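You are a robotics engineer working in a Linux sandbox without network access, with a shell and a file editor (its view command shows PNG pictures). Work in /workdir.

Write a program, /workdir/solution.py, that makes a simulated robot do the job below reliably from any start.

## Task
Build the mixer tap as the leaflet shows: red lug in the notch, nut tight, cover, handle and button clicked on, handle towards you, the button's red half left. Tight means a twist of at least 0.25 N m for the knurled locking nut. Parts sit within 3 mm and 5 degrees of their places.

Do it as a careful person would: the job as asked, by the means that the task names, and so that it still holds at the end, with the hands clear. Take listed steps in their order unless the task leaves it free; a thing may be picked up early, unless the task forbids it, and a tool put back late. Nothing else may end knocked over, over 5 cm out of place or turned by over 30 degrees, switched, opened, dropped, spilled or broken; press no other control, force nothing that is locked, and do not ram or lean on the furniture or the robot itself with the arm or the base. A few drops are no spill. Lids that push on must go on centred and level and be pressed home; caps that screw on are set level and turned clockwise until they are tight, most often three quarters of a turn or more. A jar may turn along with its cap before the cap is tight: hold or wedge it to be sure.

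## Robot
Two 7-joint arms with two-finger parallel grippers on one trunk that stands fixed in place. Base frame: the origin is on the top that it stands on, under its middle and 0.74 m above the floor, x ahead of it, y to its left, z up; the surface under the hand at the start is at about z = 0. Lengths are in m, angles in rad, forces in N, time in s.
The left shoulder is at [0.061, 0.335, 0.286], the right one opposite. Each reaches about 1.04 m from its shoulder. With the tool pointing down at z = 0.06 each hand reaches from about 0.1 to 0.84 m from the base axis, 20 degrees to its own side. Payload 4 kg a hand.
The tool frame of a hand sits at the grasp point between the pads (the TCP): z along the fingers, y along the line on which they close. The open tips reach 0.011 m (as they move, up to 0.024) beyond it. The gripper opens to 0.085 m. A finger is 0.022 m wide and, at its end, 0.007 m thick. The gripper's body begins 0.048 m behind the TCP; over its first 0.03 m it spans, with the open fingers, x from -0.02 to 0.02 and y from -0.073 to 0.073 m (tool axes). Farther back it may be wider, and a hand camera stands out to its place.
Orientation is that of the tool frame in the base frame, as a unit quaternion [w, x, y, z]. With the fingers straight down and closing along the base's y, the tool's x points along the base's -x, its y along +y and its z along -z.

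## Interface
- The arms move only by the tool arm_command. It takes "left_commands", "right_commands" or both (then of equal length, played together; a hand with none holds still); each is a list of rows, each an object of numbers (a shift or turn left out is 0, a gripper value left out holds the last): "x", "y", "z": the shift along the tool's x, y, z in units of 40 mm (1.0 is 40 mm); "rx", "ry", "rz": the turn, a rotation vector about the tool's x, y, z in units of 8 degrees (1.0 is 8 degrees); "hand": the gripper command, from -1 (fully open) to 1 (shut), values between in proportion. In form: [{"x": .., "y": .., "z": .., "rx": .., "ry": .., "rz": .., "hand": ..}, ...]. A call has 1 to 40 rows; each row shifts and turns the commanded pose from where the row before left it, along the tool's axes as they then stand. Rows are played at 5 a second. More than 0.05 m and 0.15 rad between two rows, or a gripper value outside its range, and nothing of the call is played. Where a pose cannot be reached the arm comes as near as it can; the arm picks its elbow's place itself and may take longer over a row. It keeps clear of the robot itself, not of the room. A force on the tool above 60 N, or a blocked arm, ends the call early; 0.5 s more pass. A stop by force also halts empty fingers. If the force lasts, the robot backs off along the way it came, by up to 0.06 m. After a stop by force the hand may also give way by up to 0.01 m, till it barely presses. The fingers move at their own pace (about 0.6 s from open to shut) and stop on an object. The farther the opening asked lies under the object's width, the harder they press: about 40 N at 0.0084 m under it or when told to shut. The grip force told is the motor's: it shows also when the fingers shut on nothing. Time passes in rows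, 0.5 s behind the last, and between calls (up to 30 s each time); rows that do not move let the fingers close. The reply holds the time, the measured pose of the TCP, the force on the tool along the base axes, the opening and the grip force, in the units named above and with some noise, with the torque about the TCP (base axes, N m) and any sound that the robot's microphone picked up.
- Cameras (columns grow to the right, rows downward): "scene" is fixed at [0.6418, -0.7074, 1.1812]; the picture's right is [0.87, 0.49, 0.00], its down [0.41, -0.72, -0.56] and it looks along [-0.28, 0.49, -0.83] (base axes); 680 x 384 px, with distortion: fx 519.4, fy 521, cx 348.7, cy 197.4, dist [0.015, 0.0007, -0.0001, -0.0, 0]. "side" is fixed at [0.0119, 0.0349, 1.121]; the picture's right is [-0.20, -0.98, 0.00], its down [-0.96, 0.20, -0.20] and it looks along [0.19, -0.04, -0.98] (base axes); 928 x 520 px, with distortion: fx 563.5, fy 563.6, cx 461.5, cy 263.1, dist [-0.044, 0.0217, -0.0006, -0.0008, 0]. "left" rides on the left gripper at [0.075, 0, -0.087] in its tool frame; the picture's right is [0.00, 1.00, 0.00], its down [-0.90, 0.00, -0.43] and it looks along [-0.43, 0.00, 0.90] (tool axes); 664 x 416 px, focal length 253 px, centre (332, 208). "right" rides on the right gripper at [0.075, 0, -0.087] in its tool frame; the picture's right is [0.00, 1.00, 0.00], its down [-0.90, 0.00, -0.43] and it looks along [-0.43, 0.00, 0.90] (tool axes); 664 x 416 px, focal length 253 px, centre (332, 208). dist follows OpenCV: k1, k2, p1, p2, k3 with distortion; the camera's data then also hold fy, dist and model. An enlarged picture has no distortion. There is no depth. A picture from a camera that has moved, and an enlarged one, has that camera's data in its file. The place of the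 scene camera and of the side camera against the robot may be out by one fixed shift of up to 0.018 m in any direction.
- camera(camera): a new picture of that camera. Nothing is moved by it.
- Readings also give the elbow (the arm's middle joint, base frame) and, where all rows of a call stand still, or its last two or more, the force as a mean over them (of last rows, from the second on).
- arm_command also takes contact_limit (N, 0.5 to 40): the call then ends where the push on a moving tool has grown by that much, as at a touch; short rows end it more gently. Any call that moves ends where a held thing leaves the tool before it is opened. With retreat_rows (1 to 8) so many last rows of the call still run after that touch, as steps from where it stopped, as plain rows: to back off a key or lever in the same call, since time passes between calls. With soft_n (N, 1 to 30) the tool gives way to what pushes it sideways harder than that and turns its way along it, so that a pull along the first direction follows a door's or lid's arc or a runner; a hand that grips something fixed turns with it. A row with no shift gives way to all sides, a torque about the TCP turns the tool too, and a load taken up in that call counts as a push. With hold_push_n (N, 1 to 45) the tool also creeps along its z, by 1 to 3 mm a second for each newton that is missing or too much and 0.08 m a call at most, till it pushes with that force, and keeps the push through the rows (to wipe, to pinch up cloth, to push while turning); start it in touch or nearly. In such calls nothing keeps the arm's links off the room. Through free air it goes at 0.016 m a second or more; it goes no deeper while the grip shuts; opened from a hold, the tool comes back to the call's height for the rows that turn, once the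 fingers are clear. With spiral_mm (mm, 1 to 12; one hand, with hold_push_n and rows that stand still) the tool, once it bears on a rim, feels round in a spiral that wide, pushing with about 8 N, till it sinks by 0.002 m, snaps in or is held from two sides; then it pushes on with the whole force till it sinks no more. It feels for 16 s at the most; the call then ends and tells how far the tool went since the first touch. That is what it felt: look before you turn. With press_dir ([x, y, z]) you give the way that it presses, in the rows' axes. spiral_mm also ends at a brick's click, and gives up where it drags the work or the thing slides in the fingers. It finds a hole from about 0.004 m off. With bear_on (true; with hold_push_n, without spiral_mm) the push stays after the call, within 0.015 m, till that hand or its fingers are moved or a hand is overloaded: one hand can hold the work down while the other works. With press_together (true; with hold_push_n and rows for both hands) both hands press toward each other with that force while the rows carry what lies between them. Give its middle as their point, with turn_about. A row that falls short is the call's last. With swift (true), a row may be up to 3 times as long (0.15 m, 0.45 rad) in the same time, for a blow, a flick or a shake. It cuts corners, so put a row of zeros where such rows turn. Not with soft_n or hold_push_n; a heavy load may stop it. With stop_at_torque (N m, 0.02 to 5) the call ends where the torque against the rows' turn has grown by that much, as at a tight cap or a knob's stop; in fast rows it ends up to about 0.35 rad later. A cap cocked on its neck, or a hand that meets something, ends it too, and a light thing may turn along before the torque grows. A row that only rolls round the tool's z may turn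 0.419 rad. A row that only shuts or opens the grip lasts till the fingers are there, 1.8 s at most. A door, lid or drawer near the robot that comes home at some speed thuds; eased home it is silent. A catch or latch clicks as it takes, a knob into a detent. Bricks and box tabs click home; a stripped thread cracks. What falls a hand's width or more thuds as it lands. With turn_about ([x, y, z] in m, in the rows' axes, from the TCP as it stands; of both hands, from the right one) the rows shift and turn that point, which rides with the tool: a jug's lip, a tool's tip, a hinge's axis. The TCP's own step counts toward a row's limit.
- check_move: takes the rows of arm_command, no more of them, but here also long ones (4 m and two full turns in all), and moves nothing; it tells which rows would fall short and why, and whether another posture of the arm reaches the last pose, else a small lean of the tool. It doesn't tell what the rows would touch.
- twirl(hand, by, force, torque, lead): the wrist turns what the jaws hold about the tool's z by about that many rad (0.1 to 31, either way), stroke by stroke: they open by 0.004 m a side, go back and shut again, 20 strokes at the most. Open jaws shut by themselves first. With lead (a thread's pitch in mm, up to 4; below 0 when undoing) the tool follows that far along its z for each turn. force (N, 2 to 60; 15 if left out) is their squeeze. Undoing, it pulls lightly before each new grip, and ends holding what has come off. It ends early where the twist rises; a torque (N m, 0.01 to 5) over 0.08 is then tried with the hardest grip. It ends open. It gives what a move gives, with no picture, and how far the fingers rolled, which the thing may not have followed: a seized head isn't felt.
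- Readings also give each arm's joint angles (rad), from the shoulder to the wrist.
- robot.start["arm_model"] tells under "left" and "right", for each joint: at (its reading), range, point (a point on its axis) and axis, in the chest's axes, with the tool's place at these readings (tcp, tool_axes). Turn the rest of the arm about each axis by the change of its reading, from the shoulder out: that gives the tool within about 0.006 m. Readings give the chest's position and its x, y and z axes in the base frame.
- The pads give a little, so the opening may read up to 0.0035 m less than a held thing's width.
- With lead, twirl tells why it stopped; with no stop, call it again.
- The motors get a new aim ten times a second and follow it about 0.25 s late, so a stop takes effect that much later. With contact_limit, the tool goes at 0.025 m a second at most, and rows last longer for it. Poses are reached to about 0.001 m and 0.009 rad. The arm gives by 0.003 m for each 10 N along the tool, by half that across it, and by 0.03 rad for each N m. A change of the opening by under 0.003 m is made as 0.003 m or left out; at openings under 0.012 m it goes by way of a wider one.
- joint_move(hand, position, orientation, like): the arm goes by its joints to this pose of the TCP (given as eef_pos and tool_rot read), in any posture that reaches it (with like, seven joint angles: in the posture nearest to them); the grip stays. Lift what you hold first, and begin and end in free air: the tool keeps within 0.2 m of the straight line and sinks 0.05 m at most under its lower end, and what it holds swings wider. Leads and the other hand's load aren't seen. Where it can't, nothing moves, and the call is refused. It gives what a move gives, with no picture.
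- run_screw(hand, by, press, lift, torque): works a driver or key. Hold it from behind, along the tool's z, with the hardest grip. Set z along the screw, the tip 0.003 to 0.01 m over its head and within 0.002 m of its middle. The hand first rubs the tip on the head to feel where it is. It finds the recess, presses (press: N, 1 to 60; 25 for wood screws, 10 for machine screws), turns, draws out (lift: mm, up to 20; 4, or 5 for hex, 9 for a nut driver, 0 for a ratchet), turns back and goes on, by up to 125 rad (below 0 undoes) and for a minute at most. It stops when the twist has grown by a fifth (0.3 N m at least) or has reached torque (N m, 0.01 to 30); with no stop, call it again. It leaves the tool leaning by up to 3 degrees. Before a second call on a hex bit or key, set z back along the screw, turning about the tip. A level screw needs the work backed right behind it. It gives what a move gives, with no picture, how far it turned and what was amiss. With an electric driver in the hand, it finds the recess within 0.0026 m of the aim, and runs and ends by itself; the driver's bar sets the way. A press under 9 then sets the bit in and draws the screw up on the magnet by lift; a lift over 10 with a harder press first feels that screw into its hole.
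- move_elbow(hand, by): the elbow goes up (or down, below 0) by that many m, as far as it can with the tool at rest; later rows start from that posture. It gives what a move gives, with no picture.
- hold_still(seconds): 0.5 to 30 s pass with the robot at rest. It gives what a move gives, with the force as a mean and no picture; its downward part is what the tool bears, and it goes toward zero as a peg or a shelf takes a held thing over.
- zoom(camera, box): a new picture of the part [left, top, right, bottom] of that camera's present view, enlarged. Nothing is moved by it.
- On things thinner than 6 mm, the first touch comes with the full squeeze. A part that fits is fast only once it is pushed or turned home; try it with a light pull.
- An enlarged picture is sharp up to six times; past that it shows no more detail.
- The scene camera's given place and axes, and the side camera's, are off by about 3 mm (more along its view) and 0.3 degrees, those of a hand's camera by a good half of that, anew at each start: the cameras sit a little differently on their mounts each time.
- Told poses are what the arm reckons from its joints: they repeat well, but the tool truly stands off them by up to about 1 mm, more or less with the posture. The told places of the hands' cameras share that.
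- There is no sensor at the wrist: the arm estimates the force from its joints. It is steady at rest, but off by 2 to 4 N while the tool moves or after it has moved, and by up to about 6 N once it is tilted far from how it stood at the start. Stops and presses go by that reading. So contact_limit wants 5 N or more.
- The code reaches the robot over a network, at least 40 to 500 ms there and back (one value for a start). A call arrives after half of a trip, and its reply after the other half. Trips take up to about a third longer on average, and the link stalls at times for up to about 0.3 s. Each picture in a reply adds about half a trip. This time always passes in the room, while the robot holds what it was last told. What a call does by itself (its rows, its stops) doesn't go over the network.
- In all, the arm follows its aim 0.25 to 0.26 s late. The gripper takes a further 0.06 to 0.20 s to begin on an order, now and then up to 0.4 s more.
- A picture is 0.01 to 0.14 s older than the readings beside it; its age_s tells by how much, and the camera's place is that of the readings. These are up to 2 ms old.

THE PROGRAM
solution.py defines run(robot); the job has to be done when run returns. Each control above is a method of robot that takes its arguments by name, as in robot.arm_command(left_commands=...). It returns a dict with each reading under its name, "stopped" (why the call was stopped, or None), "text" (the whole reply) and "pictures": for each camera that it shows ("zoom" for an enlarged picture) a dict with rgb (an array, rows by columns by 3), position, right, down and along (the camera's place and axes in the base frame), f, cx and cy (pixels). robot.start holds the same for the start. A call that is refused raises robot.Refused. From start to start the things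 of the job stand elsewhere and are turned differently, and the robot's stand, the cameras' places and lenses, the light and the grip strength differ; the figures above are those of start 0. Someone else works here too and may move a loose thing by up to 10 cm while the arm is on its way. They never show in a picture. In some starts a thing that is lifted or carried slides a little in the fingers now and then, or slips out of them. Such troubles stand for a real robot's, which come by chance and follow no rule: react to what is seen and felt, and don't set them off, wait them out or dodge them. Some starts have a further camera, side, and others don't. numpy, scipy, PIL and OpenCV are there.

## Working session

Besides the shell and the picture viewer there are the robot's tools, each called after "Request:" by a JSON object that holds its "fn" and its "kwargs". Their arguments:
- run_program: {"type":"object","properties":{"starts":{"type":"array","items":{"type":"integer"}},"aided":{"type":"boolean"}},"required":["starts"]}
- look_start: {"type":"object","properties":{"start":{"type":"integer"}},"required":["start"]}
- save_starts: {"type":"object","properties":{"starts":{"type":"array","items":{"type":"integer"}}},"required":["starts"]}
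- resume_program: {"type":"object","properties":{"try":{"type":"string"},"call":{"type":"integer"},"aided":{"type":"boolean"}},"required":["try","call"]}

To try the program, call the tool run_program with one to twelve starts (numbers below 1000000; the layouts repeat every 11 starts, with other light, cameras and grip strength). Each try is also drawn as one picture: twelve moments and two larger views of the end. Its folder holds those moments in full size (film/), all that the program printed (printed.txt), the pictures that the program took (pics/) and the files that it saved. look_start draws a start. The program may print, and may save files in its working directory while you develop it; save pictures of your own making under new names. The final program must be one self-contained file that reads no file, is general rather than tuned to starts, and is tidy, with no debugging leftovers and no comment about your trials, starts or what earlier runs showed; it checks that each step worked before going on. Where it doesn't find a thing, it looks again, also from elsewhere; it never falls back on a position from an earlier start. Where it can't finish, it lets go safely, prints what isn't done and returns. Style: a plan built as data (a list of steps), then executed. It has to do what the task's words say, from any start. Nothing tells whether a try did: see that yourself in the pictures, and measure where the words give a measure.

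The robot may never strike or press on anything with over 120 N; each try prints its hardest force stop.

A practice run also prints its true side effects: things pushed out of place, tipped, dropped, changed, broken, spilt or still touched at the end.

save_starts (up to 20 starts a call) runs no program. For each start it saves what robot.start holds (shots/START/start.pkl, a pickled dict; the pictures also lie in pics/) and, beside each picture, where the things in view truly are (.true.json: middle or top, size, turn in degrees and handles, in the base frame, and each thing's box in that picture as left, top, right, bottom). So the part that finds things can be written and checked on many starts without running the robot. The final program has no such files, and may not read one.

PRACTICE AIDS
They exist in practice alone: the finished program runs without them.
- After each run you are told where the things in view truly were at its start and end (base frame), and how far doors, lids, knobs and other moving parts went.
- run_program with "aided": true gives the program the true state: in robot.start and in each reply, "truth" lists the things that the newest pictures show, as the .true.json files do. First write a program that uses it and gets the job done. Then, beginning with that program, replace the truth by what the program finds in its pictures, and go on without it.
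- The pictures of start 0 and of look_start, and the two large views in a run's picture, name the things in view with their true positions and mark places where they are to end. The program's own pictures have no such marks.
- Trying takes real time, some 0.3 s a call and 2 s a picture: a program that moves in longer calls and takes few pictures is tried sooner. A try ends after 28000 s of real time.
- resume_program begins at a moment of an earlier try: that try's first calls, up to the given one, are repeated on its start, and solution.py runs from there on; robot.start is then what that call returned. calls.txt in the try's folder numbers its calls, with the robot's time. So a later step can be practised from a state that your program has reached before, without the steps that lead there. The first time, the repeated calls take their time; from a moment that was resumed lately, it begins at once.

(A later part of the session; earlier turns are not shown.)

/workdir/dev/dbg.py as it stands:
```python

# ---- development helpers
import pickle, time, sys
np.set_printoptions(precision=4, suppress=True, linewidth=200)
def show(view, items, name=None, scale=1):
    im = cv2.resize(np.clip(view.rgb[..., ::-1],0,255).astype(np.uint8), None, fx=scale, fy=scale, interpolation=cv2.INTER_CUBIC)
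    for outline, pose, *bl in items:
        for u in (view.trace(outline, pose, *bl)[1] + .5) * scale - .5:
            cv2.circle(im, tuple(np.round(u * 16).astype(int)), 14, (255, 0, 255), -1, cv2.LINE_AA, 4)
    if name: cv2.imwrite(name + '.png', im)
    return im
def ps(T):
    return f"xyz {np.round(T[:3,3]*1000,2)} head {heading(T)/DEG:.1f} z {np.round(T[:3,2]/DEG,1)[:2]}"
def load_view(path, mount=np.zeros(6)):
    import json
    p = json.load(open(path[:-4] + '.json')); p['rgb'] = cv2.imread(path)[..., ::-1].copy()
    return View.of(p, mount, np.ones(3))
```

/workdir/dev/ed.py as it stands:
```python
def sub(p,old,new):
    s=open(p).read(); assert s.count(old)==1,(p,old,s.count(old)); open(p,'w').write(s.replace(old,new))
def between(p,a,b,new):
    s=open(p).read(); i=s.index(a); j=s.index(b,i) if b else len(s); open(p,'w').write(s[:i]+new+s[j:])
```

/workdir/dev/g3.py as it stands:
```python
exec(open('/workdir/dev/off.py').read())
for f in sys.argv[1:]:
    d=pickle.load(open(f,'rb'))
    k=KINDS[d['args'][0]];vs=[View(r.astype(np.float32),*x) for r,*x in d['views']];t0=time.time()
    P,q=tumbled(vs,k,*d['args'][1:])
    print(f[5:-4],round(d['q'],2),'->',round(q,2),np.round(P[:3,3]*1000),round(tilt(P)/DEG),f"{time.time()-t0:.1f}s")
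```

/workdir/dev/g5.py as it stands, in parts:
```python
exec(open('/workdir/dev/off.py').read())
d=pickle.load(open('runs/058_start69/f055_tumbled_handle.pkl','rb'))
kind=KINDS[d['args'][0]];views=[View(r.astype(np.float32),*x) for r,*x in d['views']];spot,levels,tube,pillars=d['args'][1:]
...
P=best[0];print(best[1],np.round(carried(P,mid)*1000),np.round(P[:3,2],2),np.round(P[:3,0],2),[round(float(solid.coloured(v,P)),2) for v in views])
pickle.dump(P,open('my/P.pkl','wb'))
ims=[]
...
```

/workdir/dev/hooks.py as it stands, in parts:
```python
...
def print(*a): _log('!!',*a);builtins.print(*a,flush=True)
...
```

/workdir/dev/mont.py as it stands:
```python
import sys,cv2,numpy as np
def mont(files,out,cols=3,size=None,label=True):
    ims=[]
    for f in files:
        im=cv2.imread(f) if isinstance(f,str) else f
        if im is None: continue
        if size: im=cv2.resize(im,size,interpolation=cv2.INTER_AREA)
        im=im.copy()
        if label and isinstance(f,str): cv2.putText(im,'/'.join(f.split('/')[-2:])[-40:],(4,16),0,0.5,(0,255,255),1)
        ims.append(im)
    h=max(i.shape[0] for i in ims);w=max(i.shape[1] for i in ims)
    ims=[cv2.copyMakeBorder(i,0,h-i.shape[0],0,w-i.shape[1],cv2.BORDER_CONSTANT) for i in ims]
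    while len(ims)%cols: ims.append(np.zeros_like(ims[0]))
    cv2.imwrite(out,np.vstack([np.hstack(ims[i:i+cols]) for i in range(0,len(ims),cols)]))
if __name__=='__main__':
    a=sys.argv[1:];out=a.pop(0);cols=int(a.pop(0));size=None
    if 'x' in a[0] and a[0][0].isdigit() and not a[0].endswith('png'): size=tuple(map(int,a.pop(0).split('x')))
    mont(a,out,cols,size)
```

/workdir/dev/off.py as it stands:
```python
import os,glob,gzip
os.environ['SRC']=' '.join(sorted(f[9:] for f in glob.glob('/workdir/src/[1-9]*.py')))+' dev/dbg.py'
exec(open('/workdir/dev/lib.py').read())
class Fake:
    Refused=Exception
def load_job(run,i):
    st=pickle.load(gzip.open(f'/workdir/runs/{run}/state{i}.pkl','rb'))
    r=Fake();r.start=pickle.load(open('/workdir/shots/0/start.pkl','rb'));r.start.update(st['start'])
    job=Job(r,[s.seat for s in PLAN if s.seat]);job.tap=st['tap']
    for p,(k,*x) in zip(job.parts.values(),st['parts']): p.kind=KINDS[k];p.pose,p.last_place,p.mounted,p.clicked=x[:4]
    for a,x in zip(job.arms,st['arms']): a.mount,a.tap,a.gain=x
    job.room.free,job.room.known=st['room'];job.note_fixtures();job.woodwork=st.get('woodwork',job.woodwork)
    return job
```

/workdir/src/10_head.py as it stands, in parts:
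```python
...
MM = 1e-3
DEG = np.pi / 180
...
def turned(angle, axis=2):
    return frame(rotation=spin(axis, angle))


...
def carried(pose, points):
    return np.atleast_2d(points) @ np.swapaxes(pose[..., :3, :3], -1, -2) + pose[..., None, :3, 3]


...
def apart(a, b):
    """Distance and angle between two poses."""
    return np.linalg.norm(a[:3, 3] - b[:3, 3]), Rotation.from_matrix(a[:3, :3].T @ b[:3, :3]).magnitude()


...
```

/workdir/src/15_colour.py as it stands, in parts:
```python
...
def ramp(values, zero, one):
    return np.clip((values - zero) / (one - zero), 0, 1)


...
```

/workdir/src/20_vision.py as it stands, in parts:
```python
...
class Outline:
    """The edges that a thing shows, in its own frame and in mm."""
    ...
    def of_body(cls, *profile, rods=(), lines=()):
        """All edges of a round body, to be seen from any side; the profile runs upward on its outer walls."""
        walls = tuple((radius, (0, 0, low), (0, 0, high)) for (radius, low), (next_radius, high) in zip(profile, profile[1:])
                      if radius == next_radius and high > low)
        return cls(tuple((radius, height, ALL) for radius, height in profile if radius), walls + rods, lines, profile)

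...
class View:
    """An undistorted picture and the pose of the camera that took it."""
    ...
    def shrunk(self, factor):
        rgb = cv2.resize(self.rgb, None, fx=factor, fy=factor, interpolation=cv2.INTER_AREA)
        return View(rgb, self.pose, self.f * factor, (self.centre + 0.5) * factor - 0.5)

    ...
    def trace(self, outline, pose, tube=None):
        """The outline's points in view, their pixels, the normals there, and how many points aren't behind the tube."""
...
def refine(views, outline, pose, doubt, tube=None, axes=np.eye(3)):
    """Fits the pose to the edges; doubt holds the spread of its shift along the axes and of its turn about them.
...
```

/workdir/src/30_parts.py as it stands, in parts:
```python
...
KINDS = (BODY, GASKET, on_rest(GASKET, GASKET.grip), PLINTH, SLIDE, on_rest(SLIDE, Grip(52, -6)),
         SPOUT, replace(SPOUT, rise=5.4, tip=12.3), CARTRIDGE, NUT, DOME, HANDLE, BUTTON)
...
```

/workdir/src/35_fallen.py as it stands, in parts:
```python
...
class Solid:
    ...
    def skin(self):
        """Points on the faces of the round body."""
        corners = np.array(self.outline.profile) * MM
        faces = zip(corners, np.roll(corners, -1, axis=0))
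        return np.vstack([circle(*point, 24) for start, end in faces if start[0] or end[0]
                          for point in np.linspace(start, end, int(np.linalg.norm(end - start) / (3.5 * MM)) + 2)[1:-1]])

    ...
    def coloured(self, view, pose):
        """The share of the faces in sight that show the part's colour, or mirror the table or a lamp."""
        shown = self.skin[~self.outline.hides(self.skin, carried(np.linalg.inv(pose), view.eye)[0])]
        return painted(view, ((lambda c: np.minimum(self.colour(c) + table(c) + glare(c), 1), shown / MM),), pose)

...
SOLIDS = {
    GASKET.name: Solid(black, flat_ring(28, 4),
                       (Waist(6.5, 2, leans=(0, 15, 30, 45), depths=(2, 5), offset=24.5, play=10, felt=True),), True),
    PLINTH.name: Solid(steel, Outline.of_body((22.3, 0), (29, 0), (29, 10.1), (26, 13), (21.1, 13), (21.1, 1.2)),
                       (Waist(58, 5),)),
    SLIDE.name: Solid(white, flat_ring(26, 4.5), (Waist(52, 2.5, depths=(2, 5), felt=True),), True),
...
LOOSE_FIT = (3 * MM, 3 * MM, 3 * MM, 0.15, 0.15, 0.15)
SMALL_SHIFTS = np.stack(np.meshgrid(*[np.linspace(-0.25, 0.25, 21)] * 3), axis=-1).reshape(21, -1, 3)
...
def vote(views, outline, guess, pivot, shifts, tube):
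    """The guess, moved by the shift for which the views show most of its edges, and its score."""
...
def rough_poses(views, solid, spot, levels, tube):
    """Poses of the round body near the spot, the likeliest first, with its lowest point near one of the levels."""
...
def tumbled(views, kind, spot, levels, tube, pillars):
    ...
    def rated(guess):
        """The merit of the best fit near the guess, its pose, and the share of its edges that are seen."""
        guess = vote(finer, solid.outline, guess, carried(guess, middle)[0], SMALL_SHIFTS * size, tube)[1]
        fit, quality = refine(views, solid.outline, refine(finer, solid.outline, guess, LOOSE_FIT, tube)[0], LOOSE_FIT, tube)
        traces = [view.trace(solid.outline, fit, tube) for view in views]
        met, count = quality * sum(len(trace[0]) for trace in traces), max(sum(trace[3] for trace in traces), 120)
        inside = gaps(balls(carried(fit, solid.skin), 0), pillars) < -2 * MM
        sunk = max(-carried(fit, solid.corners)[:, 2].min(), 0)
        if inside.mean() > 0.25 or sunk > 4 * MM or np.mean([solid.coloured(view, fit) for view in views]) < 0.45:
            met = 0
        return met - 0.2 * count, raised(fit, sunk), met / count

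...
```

```bash
cd /workdir && cat > dev/g6.py <<'E'
exec(open('/workdir/dev/off.py').read())
d=pickle.load(open('runs/058_start69/f055_tumbled_handle.pkl','rb'));T=pickle.load(open('my/P.pkl','rb'))
kind=KINDS[d['args'][0]];views=[View(r.astype(np.float32),*x) for r,*x in d['views']];spot,levels,tube,pillars=d['args'][1:]
solid, size = SOLIDS[kind.name], np.hypot(kind.radius, kind.height / 2) * MM
coarse, finer = ([view.shrunk(min(1, pixels / size * np.linalg.norm(spot - view.eye) / view.f)) for view in views] for pixels in (26, 52))
print([v.rgb.shape for v in coarse+finer+views])
mid=solid.skin.mean(0);hub=Outline.of_body(*solid.outline.profile)
def info(tag,P):
    tr=[v.trace(solid.outline,P,tube) for v in views];Q,q=refine(views,solid.outline,P,LOOSE_FIT,tube)
    print(tag,np.round(carried(P,mid)[0]*1000),np.round(P[:3,2],2),np.round(P[:3,0],2),f"ang {apart(P,T)[1]/DEG:.0f} q {q:.2f} n",sum(len(t[0]) for t in tr))
info('true',T)
for nm,vs in(('coarse',coarse),('finer',finer),('views',views)):
  for on,ol in(('hub',hub),('all',solid.outline)):
    s0=vote(vs,ol,T,carried(T,mid)[0],np.zeros((1,1,3)),tube)[0];s,P=vote(vs,ol,T,carried(T,mid)[0],SMALL_SHIFTS*size,tube)
    print(nm,on,round(s0),round(s),np.round((P-T)[:3,3]*1000,1),'wrong',round(vote(vs,ol,d['fit'],carried(d['fit'],mid)[0],SMALL_SHIFTS*size,tube)[0]))
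limb = replace(solid.outline, circles=solid.outline.circles[:1])
for i,pose in enumerate(islice(rough_poses(coarse, solid, spot, levels, tube), 32)):
    if pose[:3,2]@T[:3,2]<0.9: continue
    info(i,pose)
    pose = max((vote(coarse, limb, pose @ turned(angle), pose[:3, 3], np.zeros((1, 1, 3)), tube) for angle in np.arange(0, 360, 3) * DEG), key=lambda each: each[0])[1];info(' limb',pose)
    pose=refine(coarse, solid.outline, pose, LOOSE_FIT, tube)[0];info(' coarse',pose)
    pose=vote(finer, solid.outline, pose, carried(pose, mid)[0], SMALL_SHIFTS * size, tube)[1];info(' vote',pose)
E
python3 dev/g6.py
```

```text
[(255, 406, 3), (250, 399, 3), (268, 428, 3), (416, 664, 3), (416, 664, 3), (416, 664, 3), (416, 664, 3), (416, 664, 3), (416, 664, 3)]
true [ 299. -374.   19.] [-0.35  0.94  0.02] [-0.93 -0.34 -0.14] ang 0 q 0.60 n 884
coarse hub 159 159 [0. 0. 0.] wrong 88
coarse all 396 396 [0. 0. 0.] wrong 268
finer hub 192 192 [0. 0. 0.] wrong 73
finer all 417 417 [0. 0. 0.] wrong 230
views hub 192 192 [0. 0. 0.] wrong 73
views all 417 417 [0. 0. 0.] wrong 230
5 [ 303. -374.   18.] [-0.27  0.96 -0.06] [ 0.01 -0.06 -1.  ] ang 82 q 0.25 n 742
 limb [ 303. -374.   18.] [-0.27  0.96 -0.06] [-0.95 -0.28 -0.15] ang 6 q 0.32 n 873
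 coarse [ 303. -374.   18.] [-0.28  0.96 -0.05] [-0.94 -0.28 -0.2 ] ang 7 q 0.32 n 872
 vote [ 299. -374.   19.] [-0.28  0.96 -0.05] [-0.94 -0.28 -0.2 ] ang 7 q 0.44 n 866
29 [ 307. -374.   26.] [-0.32  0.92 -0.23] [ 0.07 -0.22 -0.97] ang 82 q 0.17 n 744
 limb [ 307. -374.   26.] [-0.32  0.92 -0.23] [-0.9  -0.37 -0.24] ang 16 q 0.26 n 881
 coarse [ 307. -374.   26.] [-0.3   0.92 -0.26] [-0.9  -0.36 -0.25] ang 18 q 0.36 n 864
 vote [ 307. -374.   26.] [-0.3   0.92 -0.26] [-0.9  -0.36 -0.25] ang 18 q 0.36 n 864
```

```bash
cd /workdir && python3 - <<'E'
import sys;sys.path.insert(0,'dev')
from ed import *
sub('src/35_fallen.py',"""        if inside.mean() > 0.25 or sunk > 4 * MM or np.mean([solid.coloured(view, fit) for view in views]) < 0.45:
            met = 0
""","""        colour = np.mean([solid.coloured(view, fit) for view in views])
        met *= ramp(inside.mean(), 0.35, 0.2) * ramp(sunk, 0.6 * size, 0.12 * size) * ramp(colour, 0.3, 0.5)
""")
E
export OMP_NUM_THREADS=1; L="runs/058_start69/f055_tumbled_handle.pkl runs/054_start3/f063_tumbled_handle.pkl $(grep -H "tumbled_\(button\|nut\|plinth\)" runs/05[3-8]*/log.txt | awk '$4>=0.33 && $4<0.66 {split($1,a,"log"); print a[1] $2 ".pkl"}')"; echo $L | wc -w; (timeout 575 sh -c "echo $(echo $L) | xargs -n 14 -P 2 python3 -u dev/g3.py") | sort
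```

```text
27
053_start1/f001_tumbled_nut 0.64 -> 0.65 [250. 124.  15.] 180 25.3s
053_start1/f006_tumbled_nut 0.65 -> 0.65 [397. 259.   0.] 0 22.5s
053_start1/f075_tumbled_button 0.34 -> 0.33 [ 146. -106.    9.] 71 27.2s
053_start1/f078_tumbled_button 0.54 -> 0.5 [ 258. -120.   40.] 100 24.0s
053_start1/f084_tumbled_button 0.34 -> 0.35 [285. -78.  11.] 90 21.6s
053_start1/f087_tumbled_button 0.53 -> 0.46 [ 258. -120.   40.] 101 22.3s
053_start1/f092_tumbled_button 0.35 -> 0.35 [285. -80.  13.] 90 22.1s
053_start1/f094_tumbled_button 0.4 -> 0.39 [  10. -133.   23.] 87 24.1s
053_start1/f099_tumbled_button 0.33 -> 0.34 [ 147. -105.   10.] 73 24.0s
054_start2/f108_tumbled_button 0.36 -> 0.38 [247. -86.  26.] 79 21.7s
054_start3/f063_tumbled_handle 0.4 -> 0.41 [ 271. -152.   49.] 85 64.5s
055_start13/f064_tumbled_nut 0.43 -> 0.65 [ 14. 151.   0.] 0 23.1s
055_start13/f072_tumbled_nut 0.61 -> 0.62 [ 51. 101.   0.] 0 21.9s
055_start13/f079_tumbled_nut 0.64 -> 0.65 [ 50. 101.   0.] 0 44.1s
055_start13/f103_tumbled_button 0.65 -> 0.67 [ 398. -306.    0.] 0 44.8s
055_start8/f045_tumbled_plinth 0.46 -> 0.51 [-67.  -2.  81.] 130 29.0s
055_start8/f054_tumbled_plinth 0.43 -> 0.44 [-55. 152.  61.] 86 27.0s
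055_start8/f061_tumbled_plinth 0.34 -> 0.37 [-65.  41.  31.] 108 20.1s
055_start8/f064_tumbled_plinth 0.38 -> 0.39 [258. 536.  43.] 87 20.6s
055_start8/f065_tumbled_plinth 0.38 -> 0.39 [ -27. -255.   50.] 71 19.6s
055_start8/f066_tumbled_plinth 0.39 -> 0.39 [115. 533.  45.] 85 19.5s
055_start8/f070_tumbled_plinth 0.34 -> 0.34 [268. 536.  40.] 88 19.1s
055_start8/f071_tumbled_plinth 0.34 -> 0.35 [409. 535.  44.] 88 19.5s
055_start8/f072_tumbled_plinth 0.36 -> 0.41 [-43. 219.  51.] 73 17.9s
056_start2/f085_tumbled_nut 0.37 -> 0.7 [ 13. 151.   0.] 0 21.1s
056_start2/f086_tumbled_nut 0.33 -> 0.72 [ 13. 151.   0.] 0 21.5s
058_start69/f055_tumbled_handle 0.34 -> 0.6 [ 303. -385.   20.] 89 54.0s
```

```bash
cd /workdir && sed -n '/slipped/,$p' runs/058_start69/log.txt | awk '/^   #/{ if (match($0,/F\[[^]]*\]/)) { s=substr($0,RSTART+2,RLENGTH-3); n=split(s,a," "); m=sqrt(a[1]^2+a[2]^2+a[3]^2); if (m>5.5 || $0 ~ /stopped|sound|heard/) print NR": "$0 } }' | cut -c1-220 | head -20; sed -n '/slipped/,$p' runs/058_start69/log.txt | grep -n "f0[56]._tumbled" | cut -c1-110 | head -14; python3 dev/mont.py my/m.png 1 runs/058_start69/f056*.jpg runs/058_start69/f058*.jpg runs/058_start69/f063*.jpg
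```

```text
65:    #435 t1034 l arm_c6  p[ 203.9 -189.4  106.5] F[-1.6  4.3 15.8] w86.4 
13:    f055_tumbled_handle q 0.34 spot [ 286. -378.    0.] xyz [ 300. -372.   28.] tilt 164 66s
21:    f056_tumbled_handle q 0.26 spot [ 220. -166.    0.] xyz [ 217. -152.   21.] tilt 92 34s
34:    f057_tumbled_handle q 0.16 spot [ 236. -383.    0.] xyz [ 213. -411.   91.] tilt 109 35s
55:    f058_tumbled_handle q 0.22 spot [ 203. -105.    0.] xyz [220. -66.  42.] tilt 113 37s
75:    f059_tumbled_handle q 0.22 spot [ 143. -192.    0.] xyz [ 163. -201.   63.] tilt 139 35s
92:    f060_tumbled_handle q 0.13 spot [ 120. -185.    0.] xyz [ 136. -163.   59.] tilt 162 46s
103:    f061_tumbled_handle q 0.24 spot [254. 528.   0.] xyz [238. 538.  64.] tilt 170 38s
111:    f062_tumbled_handle q 0.15 spot [202. -56.   0.] xyz [220. -45.  76.] tilt 122 35s
124:    f063_tumbled_handle q 0.19 spot [150. -90.   0.] xyz [ 168. -104.   47.] tilt 146 32s
146:    f064_tumbled_handle q 0.13 spot [  84. -201.    0.] xyz [  74. -222.   39.] tilt 134 38s
154:    f065_tumbled_handle q 0.23 spot [202. -80.   0.] xyz [ 182. -105.   34.] tilt 93 39s
165:    f066_tumbled_handle q 0.28 spot [ 314. -112.    0.] xyz [ 338. -129.   53.] tilt 92 30s
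174:    f067_tumbled_handle q 0.29 spot [ 466. -249.    0.] xyz [ 494. -238.   25.] tilt 90 30s
184:    f068_tumbled_handle q 0.14 spot [  49. -225.    0.] xyz [  71. -246.   63.] tilt 150 29s
```

View /workdir/my/m.png

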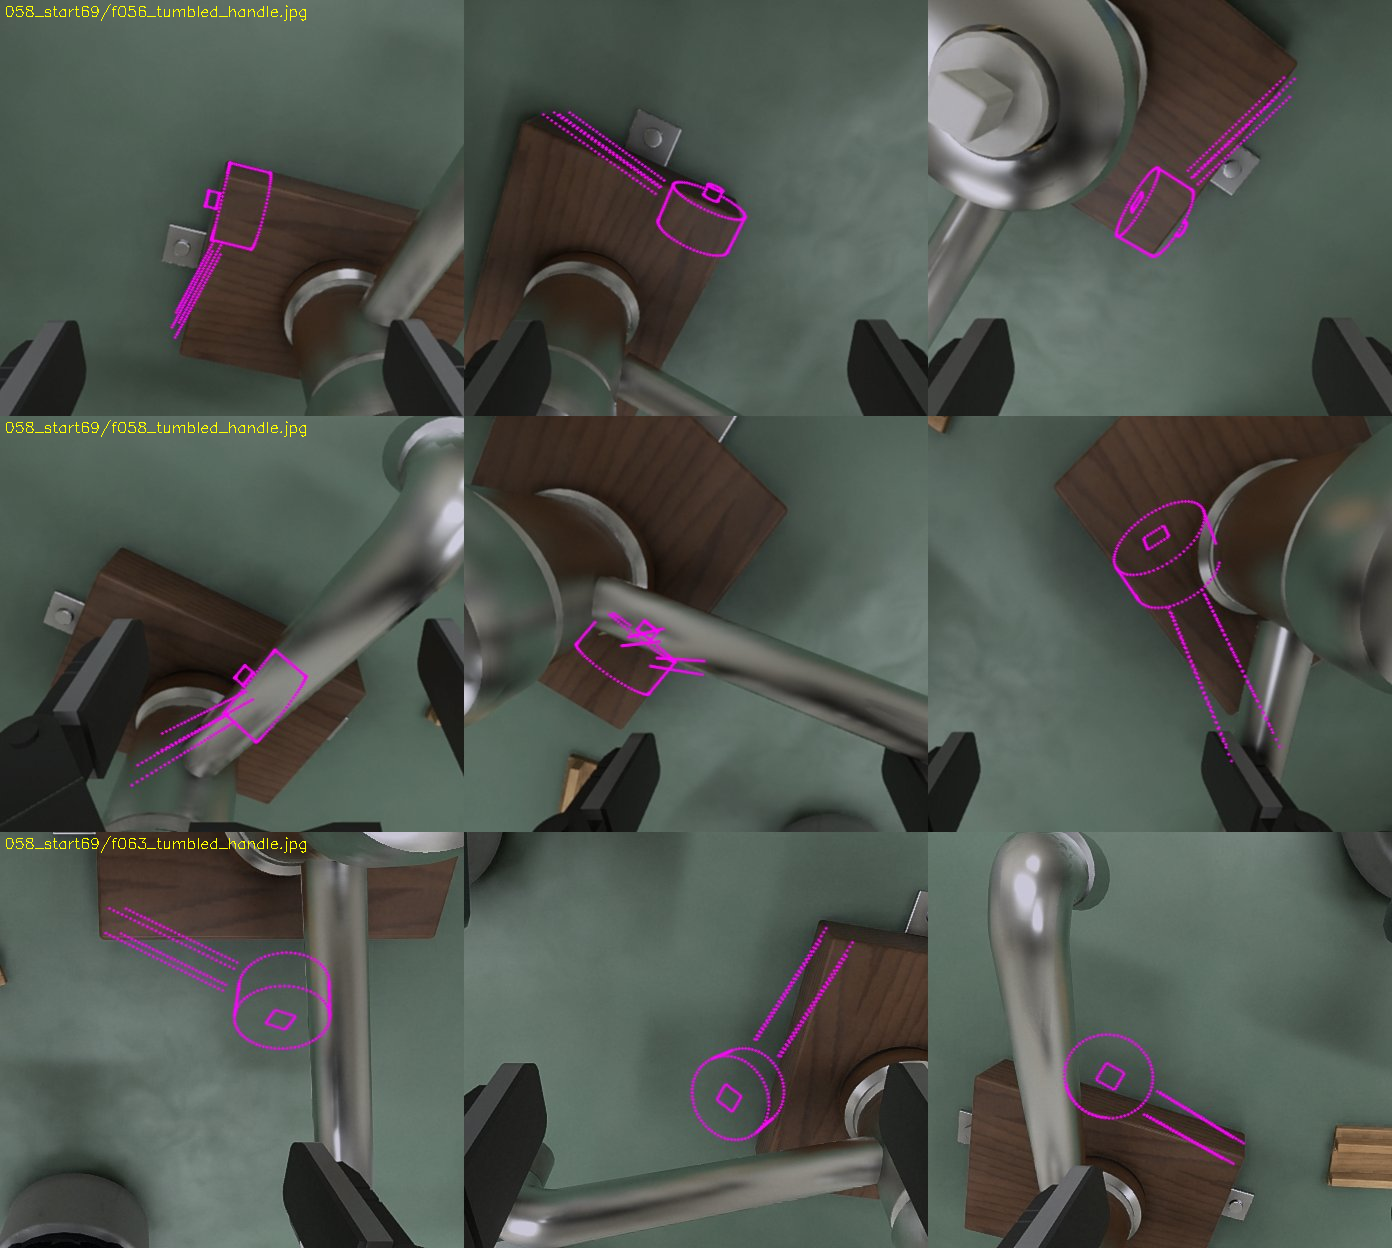

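```bash
cd /workdir && sed -n '/slipped/,$p' runs/058_start69/log.txt | sed -n 56,75p | cut -c1-200; grep -v "^   #\|^  take" runs/058_start74/log.txt | sed -n "/=== 2 /,/=== 3 /p" | cut -c1-150
```

```text
  examine False 
   #419 t1004 l arm_c8  p[ 153.1 -105.1  290. ] F[ 0.7  0.5 -1.7] w85.2 
   #420 t1006 r joint0  p[ 219.3 -388.4  369.8] F[0.1 1.1 0.5] w85.2 
   #422 t1010 l joint0  p[ 119.8 -170.1  360.5] F[ 0.1 -1.3  0.1] w85.2 
  take left cost 0.06 yaw 0 lean 0 swivel 0.00
  odd spots [[203.0, -141.0], [143.0, -192.0]]
   #431 t1022 r joint0  p[ 144.9 -476.8  369.8] F[ 0.8 -1.5  0.8] w85.2 
   #433 t1032 l joint0  p[ 203.5 -190.8  290.2] F[ 0.8 -1.2 -1.4] w85.2 
  take left cost -1.01 yaw 35 lean 0 swivel 0.00
   #435 t1034 l arm_c6  p[ 203.9 -189.4  106.5] F[-1.6  4.3 15.8] w86.4 
  examine False 
   #436 t1037 l arm_c8  p[ 202.6 -188.9  283.1] F[-0.1  0.1 -1. ] w85.2 
   #437 t1039 l arm_c1  p[ 203.2 -189.4  290.2] F[-0.7 -0.4 -1.3] w85.2 
   #438 t1041 r joint0  p[ 190.1 -438.8  370. ] F[-0.1  0.9  1.6] w85.2 
   #440 t1043 l joint0  p[ 143.  -192.2  289.9] F[ 0.5 -1.1 -0.5] w85.2 
  take left cost -1.54 yaw 35 lean 0 swivel 0.00
   #442 t1046 l arm_c6  p[ 143.7 -192.6   99. ] F[-1.2 -1.1 -0.6] w85.2 
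   #444 t1050 l arm_c13  p[ 143.4 -192.6   99.9] F[-1.1 -0.6 -0.8] w85.2 
   #446 t1054 l arm_c13  p[ 142.9 -192.5   99.7] F[-1.2 -1.3 -0.9] w85.2 
    f059_tumbled_handle q 0.22 spot [ 143. -192.    0.] xyz [ 163. -201.   63.] tilt 139 35s
=== 2 gasket on the body (call 69, t 88, real 146)
    f011_lying_gasket q 0.00 xyz [213.48 234.54   0.  ] head 90.0 z [-0.  0.] | d [-0.5  2.1  0.1] 0.0deg
    f012_lying_gasket q 0.76 xyz [214.62 233.11  13.79] head 90.0 z [-0.  0.] | d [ 0.7  0.7 -0.1] 0.0deg
    f013_still_gasket q 0.68 d [-0.3 -0.  -0.1]
  carried, tcp z 0.202 yaw 135 lean 24
    f014_gripped_gasket q 0.53 xyz [ 257.44 -105.31  137.52] head 122.2 z [3.2 4. ] | d [ 4.2 -4.4  1.9] 5.2deg
    f015_gripped_gasket q 0.54 xyz [ 254.45 -100.49  123.17] head 120.1 z [ 1.4 -0.8] | d [-0.3  0.2 -0. ] 1.7deg
  lower to 115.0 -> 117.8
    f016_seated_gasket q 0.74 xyz [ 252.83 -101.02  110.3 ] head 178.1 z [-28.4  -6.9] | d [-1.9 -0.5 80.3] 30.6deg
  inspect gasket 80.3 mm 0.0 deg
    f017_seated_gasket q 0.77 xyz [255.3  -99.45 110.5 ] head 178.3 z [ 9.5 25.4] | d [ 0.6  1.1 80.5] 28.2deg
  inspect gasket 80.5 mm 0.0 deg
    f018_seated_gasket q 0.83 xyz [255.27 -99.1  111.01] head 178.7 z [ 8.8 25.2] | d [ 0.6  1.4 81.1] 27.7deg
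  inspect gasket 81.1 mm 0.0 deg
    f019_seated_gasket q 0.86 xyz [255.41 -99.42 110.84] head 177.0 z [ 7.9 25.9] | d [ 0.7  1.1 80.9] 28.2deg
  inspect gasket 80.9 mm 0.0 deg
!! gasket on the body: the gasket sits 81 mm high and 0 degrees round
    f020_seated_gasket q 0.86 xyz [255.47 -99.3  110.77] head 177.1 z [ 7.8 25.9] | d [ 0.8  1.2 80.8] 28.2deg
  inspect gasket 80.8 mm 0.0 deg
    f021_seated_gasket q 0.79 xyz [255.04 -98.73 110.4 ] head 177.7 z [ 6.1 28.7] | d [ 0.3  1.8 80.4] 30.8deg
  inspect gasket 80.4 mm 0.0 deg
    f022_seated_gasket q 0.24 xyz [ 254.99 -101.35  105.84] head -176.6 z [-13.   24.5] | d [ 0.3 -0.8 75.9] 29.0deg
    f023_seated_gasket q 0.20 xyz [ 257.18 -100.    105.47] head -177.2 z [-14.   23.9] | d [ 2.5  0.5 75.5] 28.9deg
    f024_seated_gasket q 0.25 xyz [255.07 -99.78  79.11] head -180.0 z [-9.5 -0.8] | d [ 0.4  0.7 49.2] 9.6deg
!! gasket on the body: the gasket isn't to be seen on the tap
  odd spots [[207.0, -83.0], [296.0, -80.0]]
    f025_tumbled_gasket q 0.23 spot [207. -83.   0.] xyz [184. -73.  32.] tilt 70 19s
  examine False 
    f026_tumbled_gasket q 0.28 spot [296. -80.   0.] xyz [319. -72.  55.] tilt 75 12s
  examine False 
    f027_tumbled_gasket q 0.77 spot [ 254. -100.   83.] xyz [256. -97. 109.] tilt 42 7s
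    f028_lying_gasket q 0.02 xyz [252.56 -99.89  -0.  ] head 31.0 z [-0.  0.] | d [-3.6 -3.3 -0. ] 0.0deg
    f029_lying_gasket q 0.01 xyz [254.14 -93.45  -0.01] head 31.0 z [-0. -0.] | d [-2.   3.1 -0. ] 0.0deg
    f030_lying_gasket q 0.00 xyz [261.43 -97.12   0.01] head 31.0 z [-0. -0.] | d [ 5.3 -0.6  0. ] 0.0deg
    f031_lying_gasket q 0.01 xyz [255.13 -99.42  14.  ] head 163.0 z [-0. -0.] | d [-1.  -2.9 -0. ] 132.0deg
    f032_lying_gasket q 0.00 xyz [258.44 -98.87  14.03] head -86.0 z [-0.  0.] | d [ 2.3 -2.3  0. ] 117.0deg
    f033_lying_gasket q 0.01 xyz [258.95 -98.97  13.99] head 130.0 z [0. 0.] | d [ 2.8 -2.4 -0. ] 99.0deg
  examine True askew
  set down at tilt 0 from 42
  carried, tcp z 0.151 yaw 15 lean 15
  odd spots [[349.0, 206.0], [309.0, -66.0]]
    f034_tumbled_gasket q 0.85 spot [346. 205.  -0.] xyz [345. 204.   0.] tilt 0 16s
    f035_lying_gasket q 0.88 xyz [345.33 203.93   0.1 ] head -29.4 z [ 0. -0.] | d [0.1 0.3 0.1] 0.0deg
    f036_lying_gasket q 0.89 xyz [345.51 203.55  -0.03] head -29.3 z [0. 0.] | d [ 0.2 -0.1 -0. ] 0.0deg
    f037_lying_gasket q 0.87 xyz [344.91 203.64  -0.11] head -29.3 z [0. 0.] | d [-0.4  0.  -0.1] 0.0deg
    f038_lying_gasket q 0.00 xyz [346.7  200.98  13.97] head 84.6 z [ 0. -0.] | d [ 1.4 -2.7 -0. ] 114.0deg
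    f039_lying_gasket q 0.00 xyz [348.9  204.48  13.9 ] head -122.4 z [-0. -0.] | d [ 3.6  0.8 -0.1] 93.0deg
    f040_lying_gasket q 0.00 xyz [343.74 206.99  13.96] head -74.4 z [-0. -0.] | d [-1.5  3.4 -0. ] 45.0deg
  examine True 
    f041_lying_gasket q 0.85 xyz [346.02 204.45   0.44] head -29.3 z [ 0. -0.] | d [0.5 0.9 0.5] 0.0deg
    f042_lying_gasket q 0.00 xyz [347.4  204.23  13.57] head 159.7 z [-0.  0.] | d [ 1.9  0.7 -0.4] 171.0deg
    f043_still_gasket q 0.76 d [-0.  -0.2 -0.3]
  carried, tcp z 0.162 yaw -30 lean 24
    f044_gripped_gasket q 0.55 xyz [250.67 -97.83 132.53] head -134.8 z [ 2.8 -2. ] | d [-1.8  1.8 -1.4] 3.3deg
    f045_gripped_gasket q 0.57 xyz [253.09 -98.61 123.71] head -134.5 z [-0.9 -0. ] | d [-0.3 -0.2  0.4] 0.8deg
  lower to 115.0 -> 116.8
    f046_seated_gasket q 0.83 xyz [254.64 -99.44  29.67] head 179.0 z [-0.   0.1] | d [ 1.  -0.9 -0.8] 1.0deg
  inspect gasket -0.8 mm 0.0 deg
=== 3 plinth ring on the gasket (call 276, t 431, real 372)
```

```bash
cd /workdir && wc -l src/* && cat src/75_seeker.py && cat src/90_plan.py
```

```text
   122 src/10_head.py
    72 src/15_colour.py
   223 src/20_vision.py
   284 src/30_parts.py
   149 src/35_fallen.py
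   228 src/40_arm.py
   112 src/50_room.py
    63 src/60_mover.py
   232 src/70_scout.py
    80 src/75_seeker.py
   230 src/80_hands.py
   170 src/85_job.py
    55 src/90_plan.py
  2020 total
# ---------------------------------------------------------------- finding a part that was lost

MOST_LOOKS = 20


class Seeker(Scout):
    """Finds a part again that was moved or dropped, whichever way it lies now."""

    def find_again(self, part):
        place, tried = part.last_place[:2], []
        towards = np.arctan2(place[1], place[0]) / DEG
        others = sorted(STATIONS + MORE_STATIONS, key=lambda station: np.linalg.norm(station[0] - place))
        over_tap = np.linalg.norm(place - self.tap[:2, 3]) < 0.06
        on_tap = [self.tap[:3, 3] + UP * (self.stack_height() - 0.035)] * int(over_tap)
        for view in self.scour([(place, towards), (place, towards + 180), *others]):
            upright, part.pose = [] if part.pose is None else [part.pose[:3, 3] * [1, 1, 0]], None
            for spot in upright + self.odd_spots(view, part) + on_tap:
                if len(tried) < MOST_LOOKS and all(np.linalg.norm(spot - other) > 0.7 * SPOT_REACH for other in tried):
                    tried.append(spot)
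                    if self.examine(part, spot):
                        self.room.leave_out(self.pillars())
                        return
        raise Missing(f"not found: {part.name}")

    def odd_spots(self, view, part, count=2):
        """Places where a view from above shows edges and the part's colour, and nothing is known to stand."""
        small = view.shrunk(1 / 3)
        edged = cv2.dilate(np.linalg.norm(small.directions, axis=-1), np.ones((3, 3))) > 0.8
        pixels = np.argwhere(edged & (SOLIDS[part.name].colour(small.rgb) > 0.5))
        sights = balls([small.on_level(pixels[:, ::-1], height) for height in np.arange(0.003, 0.4, 0.012)], 0)
        known = np.vstack([self.frame_parts, *self.brackets, self.things(),
                           *(pillars_of(arm.all_balls(arm.joints)) for arm in self.arms)])
        new = (self.room.gaps(sights) > 0).all(0)
        new[new] = (gaps(sights[:, new], known) > 4 * MM).all(0)
        marked, spots = np.zeros(edged.shape), []
        marked[tuple(pixels[new].T)] = 0.15 / np.hypot(0.15, np.linalg.norm((sights[0, new, :3] - part.last_place)[:, :2], axis=1))
        spread = np.hypot(part.kind.radius, part.kind.height / 2) / 3
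        for _ in range(count):
            _, area, _, pixel = cv2.minMaxLoc(cv2.GaussianBlur(marked, (0, 0), spread) * 2 * np.pi * spread ** 2)
            if area > spread:
                spots.append(small.on_level(pixel, 0.02) * [1, 1, 0])
            cv2.circle(marked, pixel, int(1.5 * spread), 0, -1)
        return spots

    def look_round(self, spot, radius):
        """Close views of the spot from three sides."""
        height, yaw, turn, side = grid((0.1, 0.14, 0.19), YAWS, np.array([100, 60, 30]) * DEG, range(5))
        aside = np.vstack([(0, 0, 0), circle(0.05, count=4)])[side]
        poses = hands_down((spot + aside + UP * height[:, None])[:, None], yaw[:, None] + np.outer(turn, (0, 0, 1, 2)))
        poses[:, 0] = at_least(poses[:, 0], CARRY_HEIGHT)
        sights = balls(np.linspace(spot + UP * 0.05, (poses[:, 1:] @ CAMERA)[..., :3, 3], 12), 5 * MM)
        bias = 8 * height - 1.5 * turn + 0.5 * (side > 0) + (gaps(sights, self.things()) < 0).any(0).sum(-1)
        route = self.take(route for arm in self.arms for route in routes(
            arm, poses, hand_balls(FULL_OPENING), self.pillars(), self.room, bias + 0.3 * (arm is not self.worker)))
        if route.arm.opening < FULL_OPENING - 5 * MM:
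            route.arm.set_opening(FULL_OPENING)
        for pose in route.poses[1:]:
            route.arm.move(pose)
            yield route.arm.zoom(spot + UP * 0.02, radius)

    def examine(self, part, spot):
        """Tells whether the part lies on the spot or up to some 35 mm above it, and notes how."""
        kind = part.seat.kind
        try:
            views = list(self.look_round(spot, 0.105 if kind.limb else kind.radius * MM + 0.045))
        except Setback:
            return False
        tube = np.append(self.tap[:2, 3], [min(self.stack_height(), BODY.height * MM), 0.022])
        pose, quality = tumbled(views, kind, spot, spot[2] + np.arange(3) * 0.014, tube, self.things())
        if quality < (0.4 if kind.limb else 0.48) or self.room.gaps(balls(carried(pose, kind.top / 2), 0))[0] <= 0:
            return False
        part.kind, part.pose, part.askew = kind, pose, True
        flat = frame(pose[:3, 3] * [1, 1, 0], spin(2, heading(pose)))
        usual = max((lying(view, lay, flat @ lay.stance, 3 * MM) for lay in KINDS if lay.name == kind.name for view in views),
                    key=lambda each: each.score)
        if usual.score > 0.3 and apart(usual.pose, pose)[0] < 4 * MM and usual.pose[:3, 2] @ pose[:3, 2] > np.cos(8 * DEG):
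            part.kind, part.pose, part.askew = usual.kind, usual.pose, False
        return True


# ---------------------------------------------------------------- the plan

@dataclass(frozen=True)
class Step:
    goal: str
    action: object
    seat: Seat = None


SPOUT_SEAT = Seat(SPOUT, 118, 51.5)
PLAN = [
    Step("parts found", Job.survey),
    Step("tap body measured", Job.measure_body),
    Step("gasket on the body", Job.drop_on, Seat(GASKET, 118, 30)),
    Step("plinth ring on the gasket", Job.slide_on, Seat(PLINTH, 118, 34)),
    Step("lower slide ring on", Job.slide_on, Seat(SLIDE, 118, 47)),
    Step("room made for the spout", Job.clear_below, SPOUT_SEAT),
    Step("spout on", Job.slide_on, SPOUT_SEAT),
    Step("upper slide ring on", Job.slide_on, Seat(SLIDE, 118, 101.5)),
    Step("cartridge in, its red lug in the notch", Job.key_in, Seat(CARTRIDGE, 118, 80)),
    Step("nut tight", Job.screw_on, Seat(NUT, 140, 108)),
    Step("spout towards the robot", Job.straighten, SPOUT_SEAT),
    Step("dome cover clicked on", Job.click_on, Seat(DOME, 135, 108, press=34)),
    Step("handle clicked on, towards the robot", Job.click_on, Seat(HANDLE, 152, 135.5, press=0)),
    Step("button clicked on, red half left", Job.click_on, Seat(BUTTON, 165, 157.3, -90, press=0)),
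    Step("hands clear", Job.withdraw),
]
ATTEMPTS = 10


def achieve(job, step):
    """Tries the step till its checks pass; tells whether they did."""
    setback, part = None, job.parts.get(step.seat)
    for _ in range(ATTEMPTS):
        try:
            if setback:
                job.recover(setback, part)
            step.action(job, *[part] * bool(part))
            return True
        except Setback as trouble:
            setback = trouble
            print(f"{step.goal}: {trouble}")
            if isinstance(trouble, Missing):
                break
    return False


def run(robot):
    job = Job(robot, [step.seat for step in PLAN if step.seat])
    for index, step in enumerate(PLAN):
        if not achieve(job, step):
            left = PLAN[index:-1] if achieve(job, PLAN[-1]) else PLAN[index:]
            print("Not done: " + "; ".join(step.goal for step in left))
            return
    print("The tap is built.")
```

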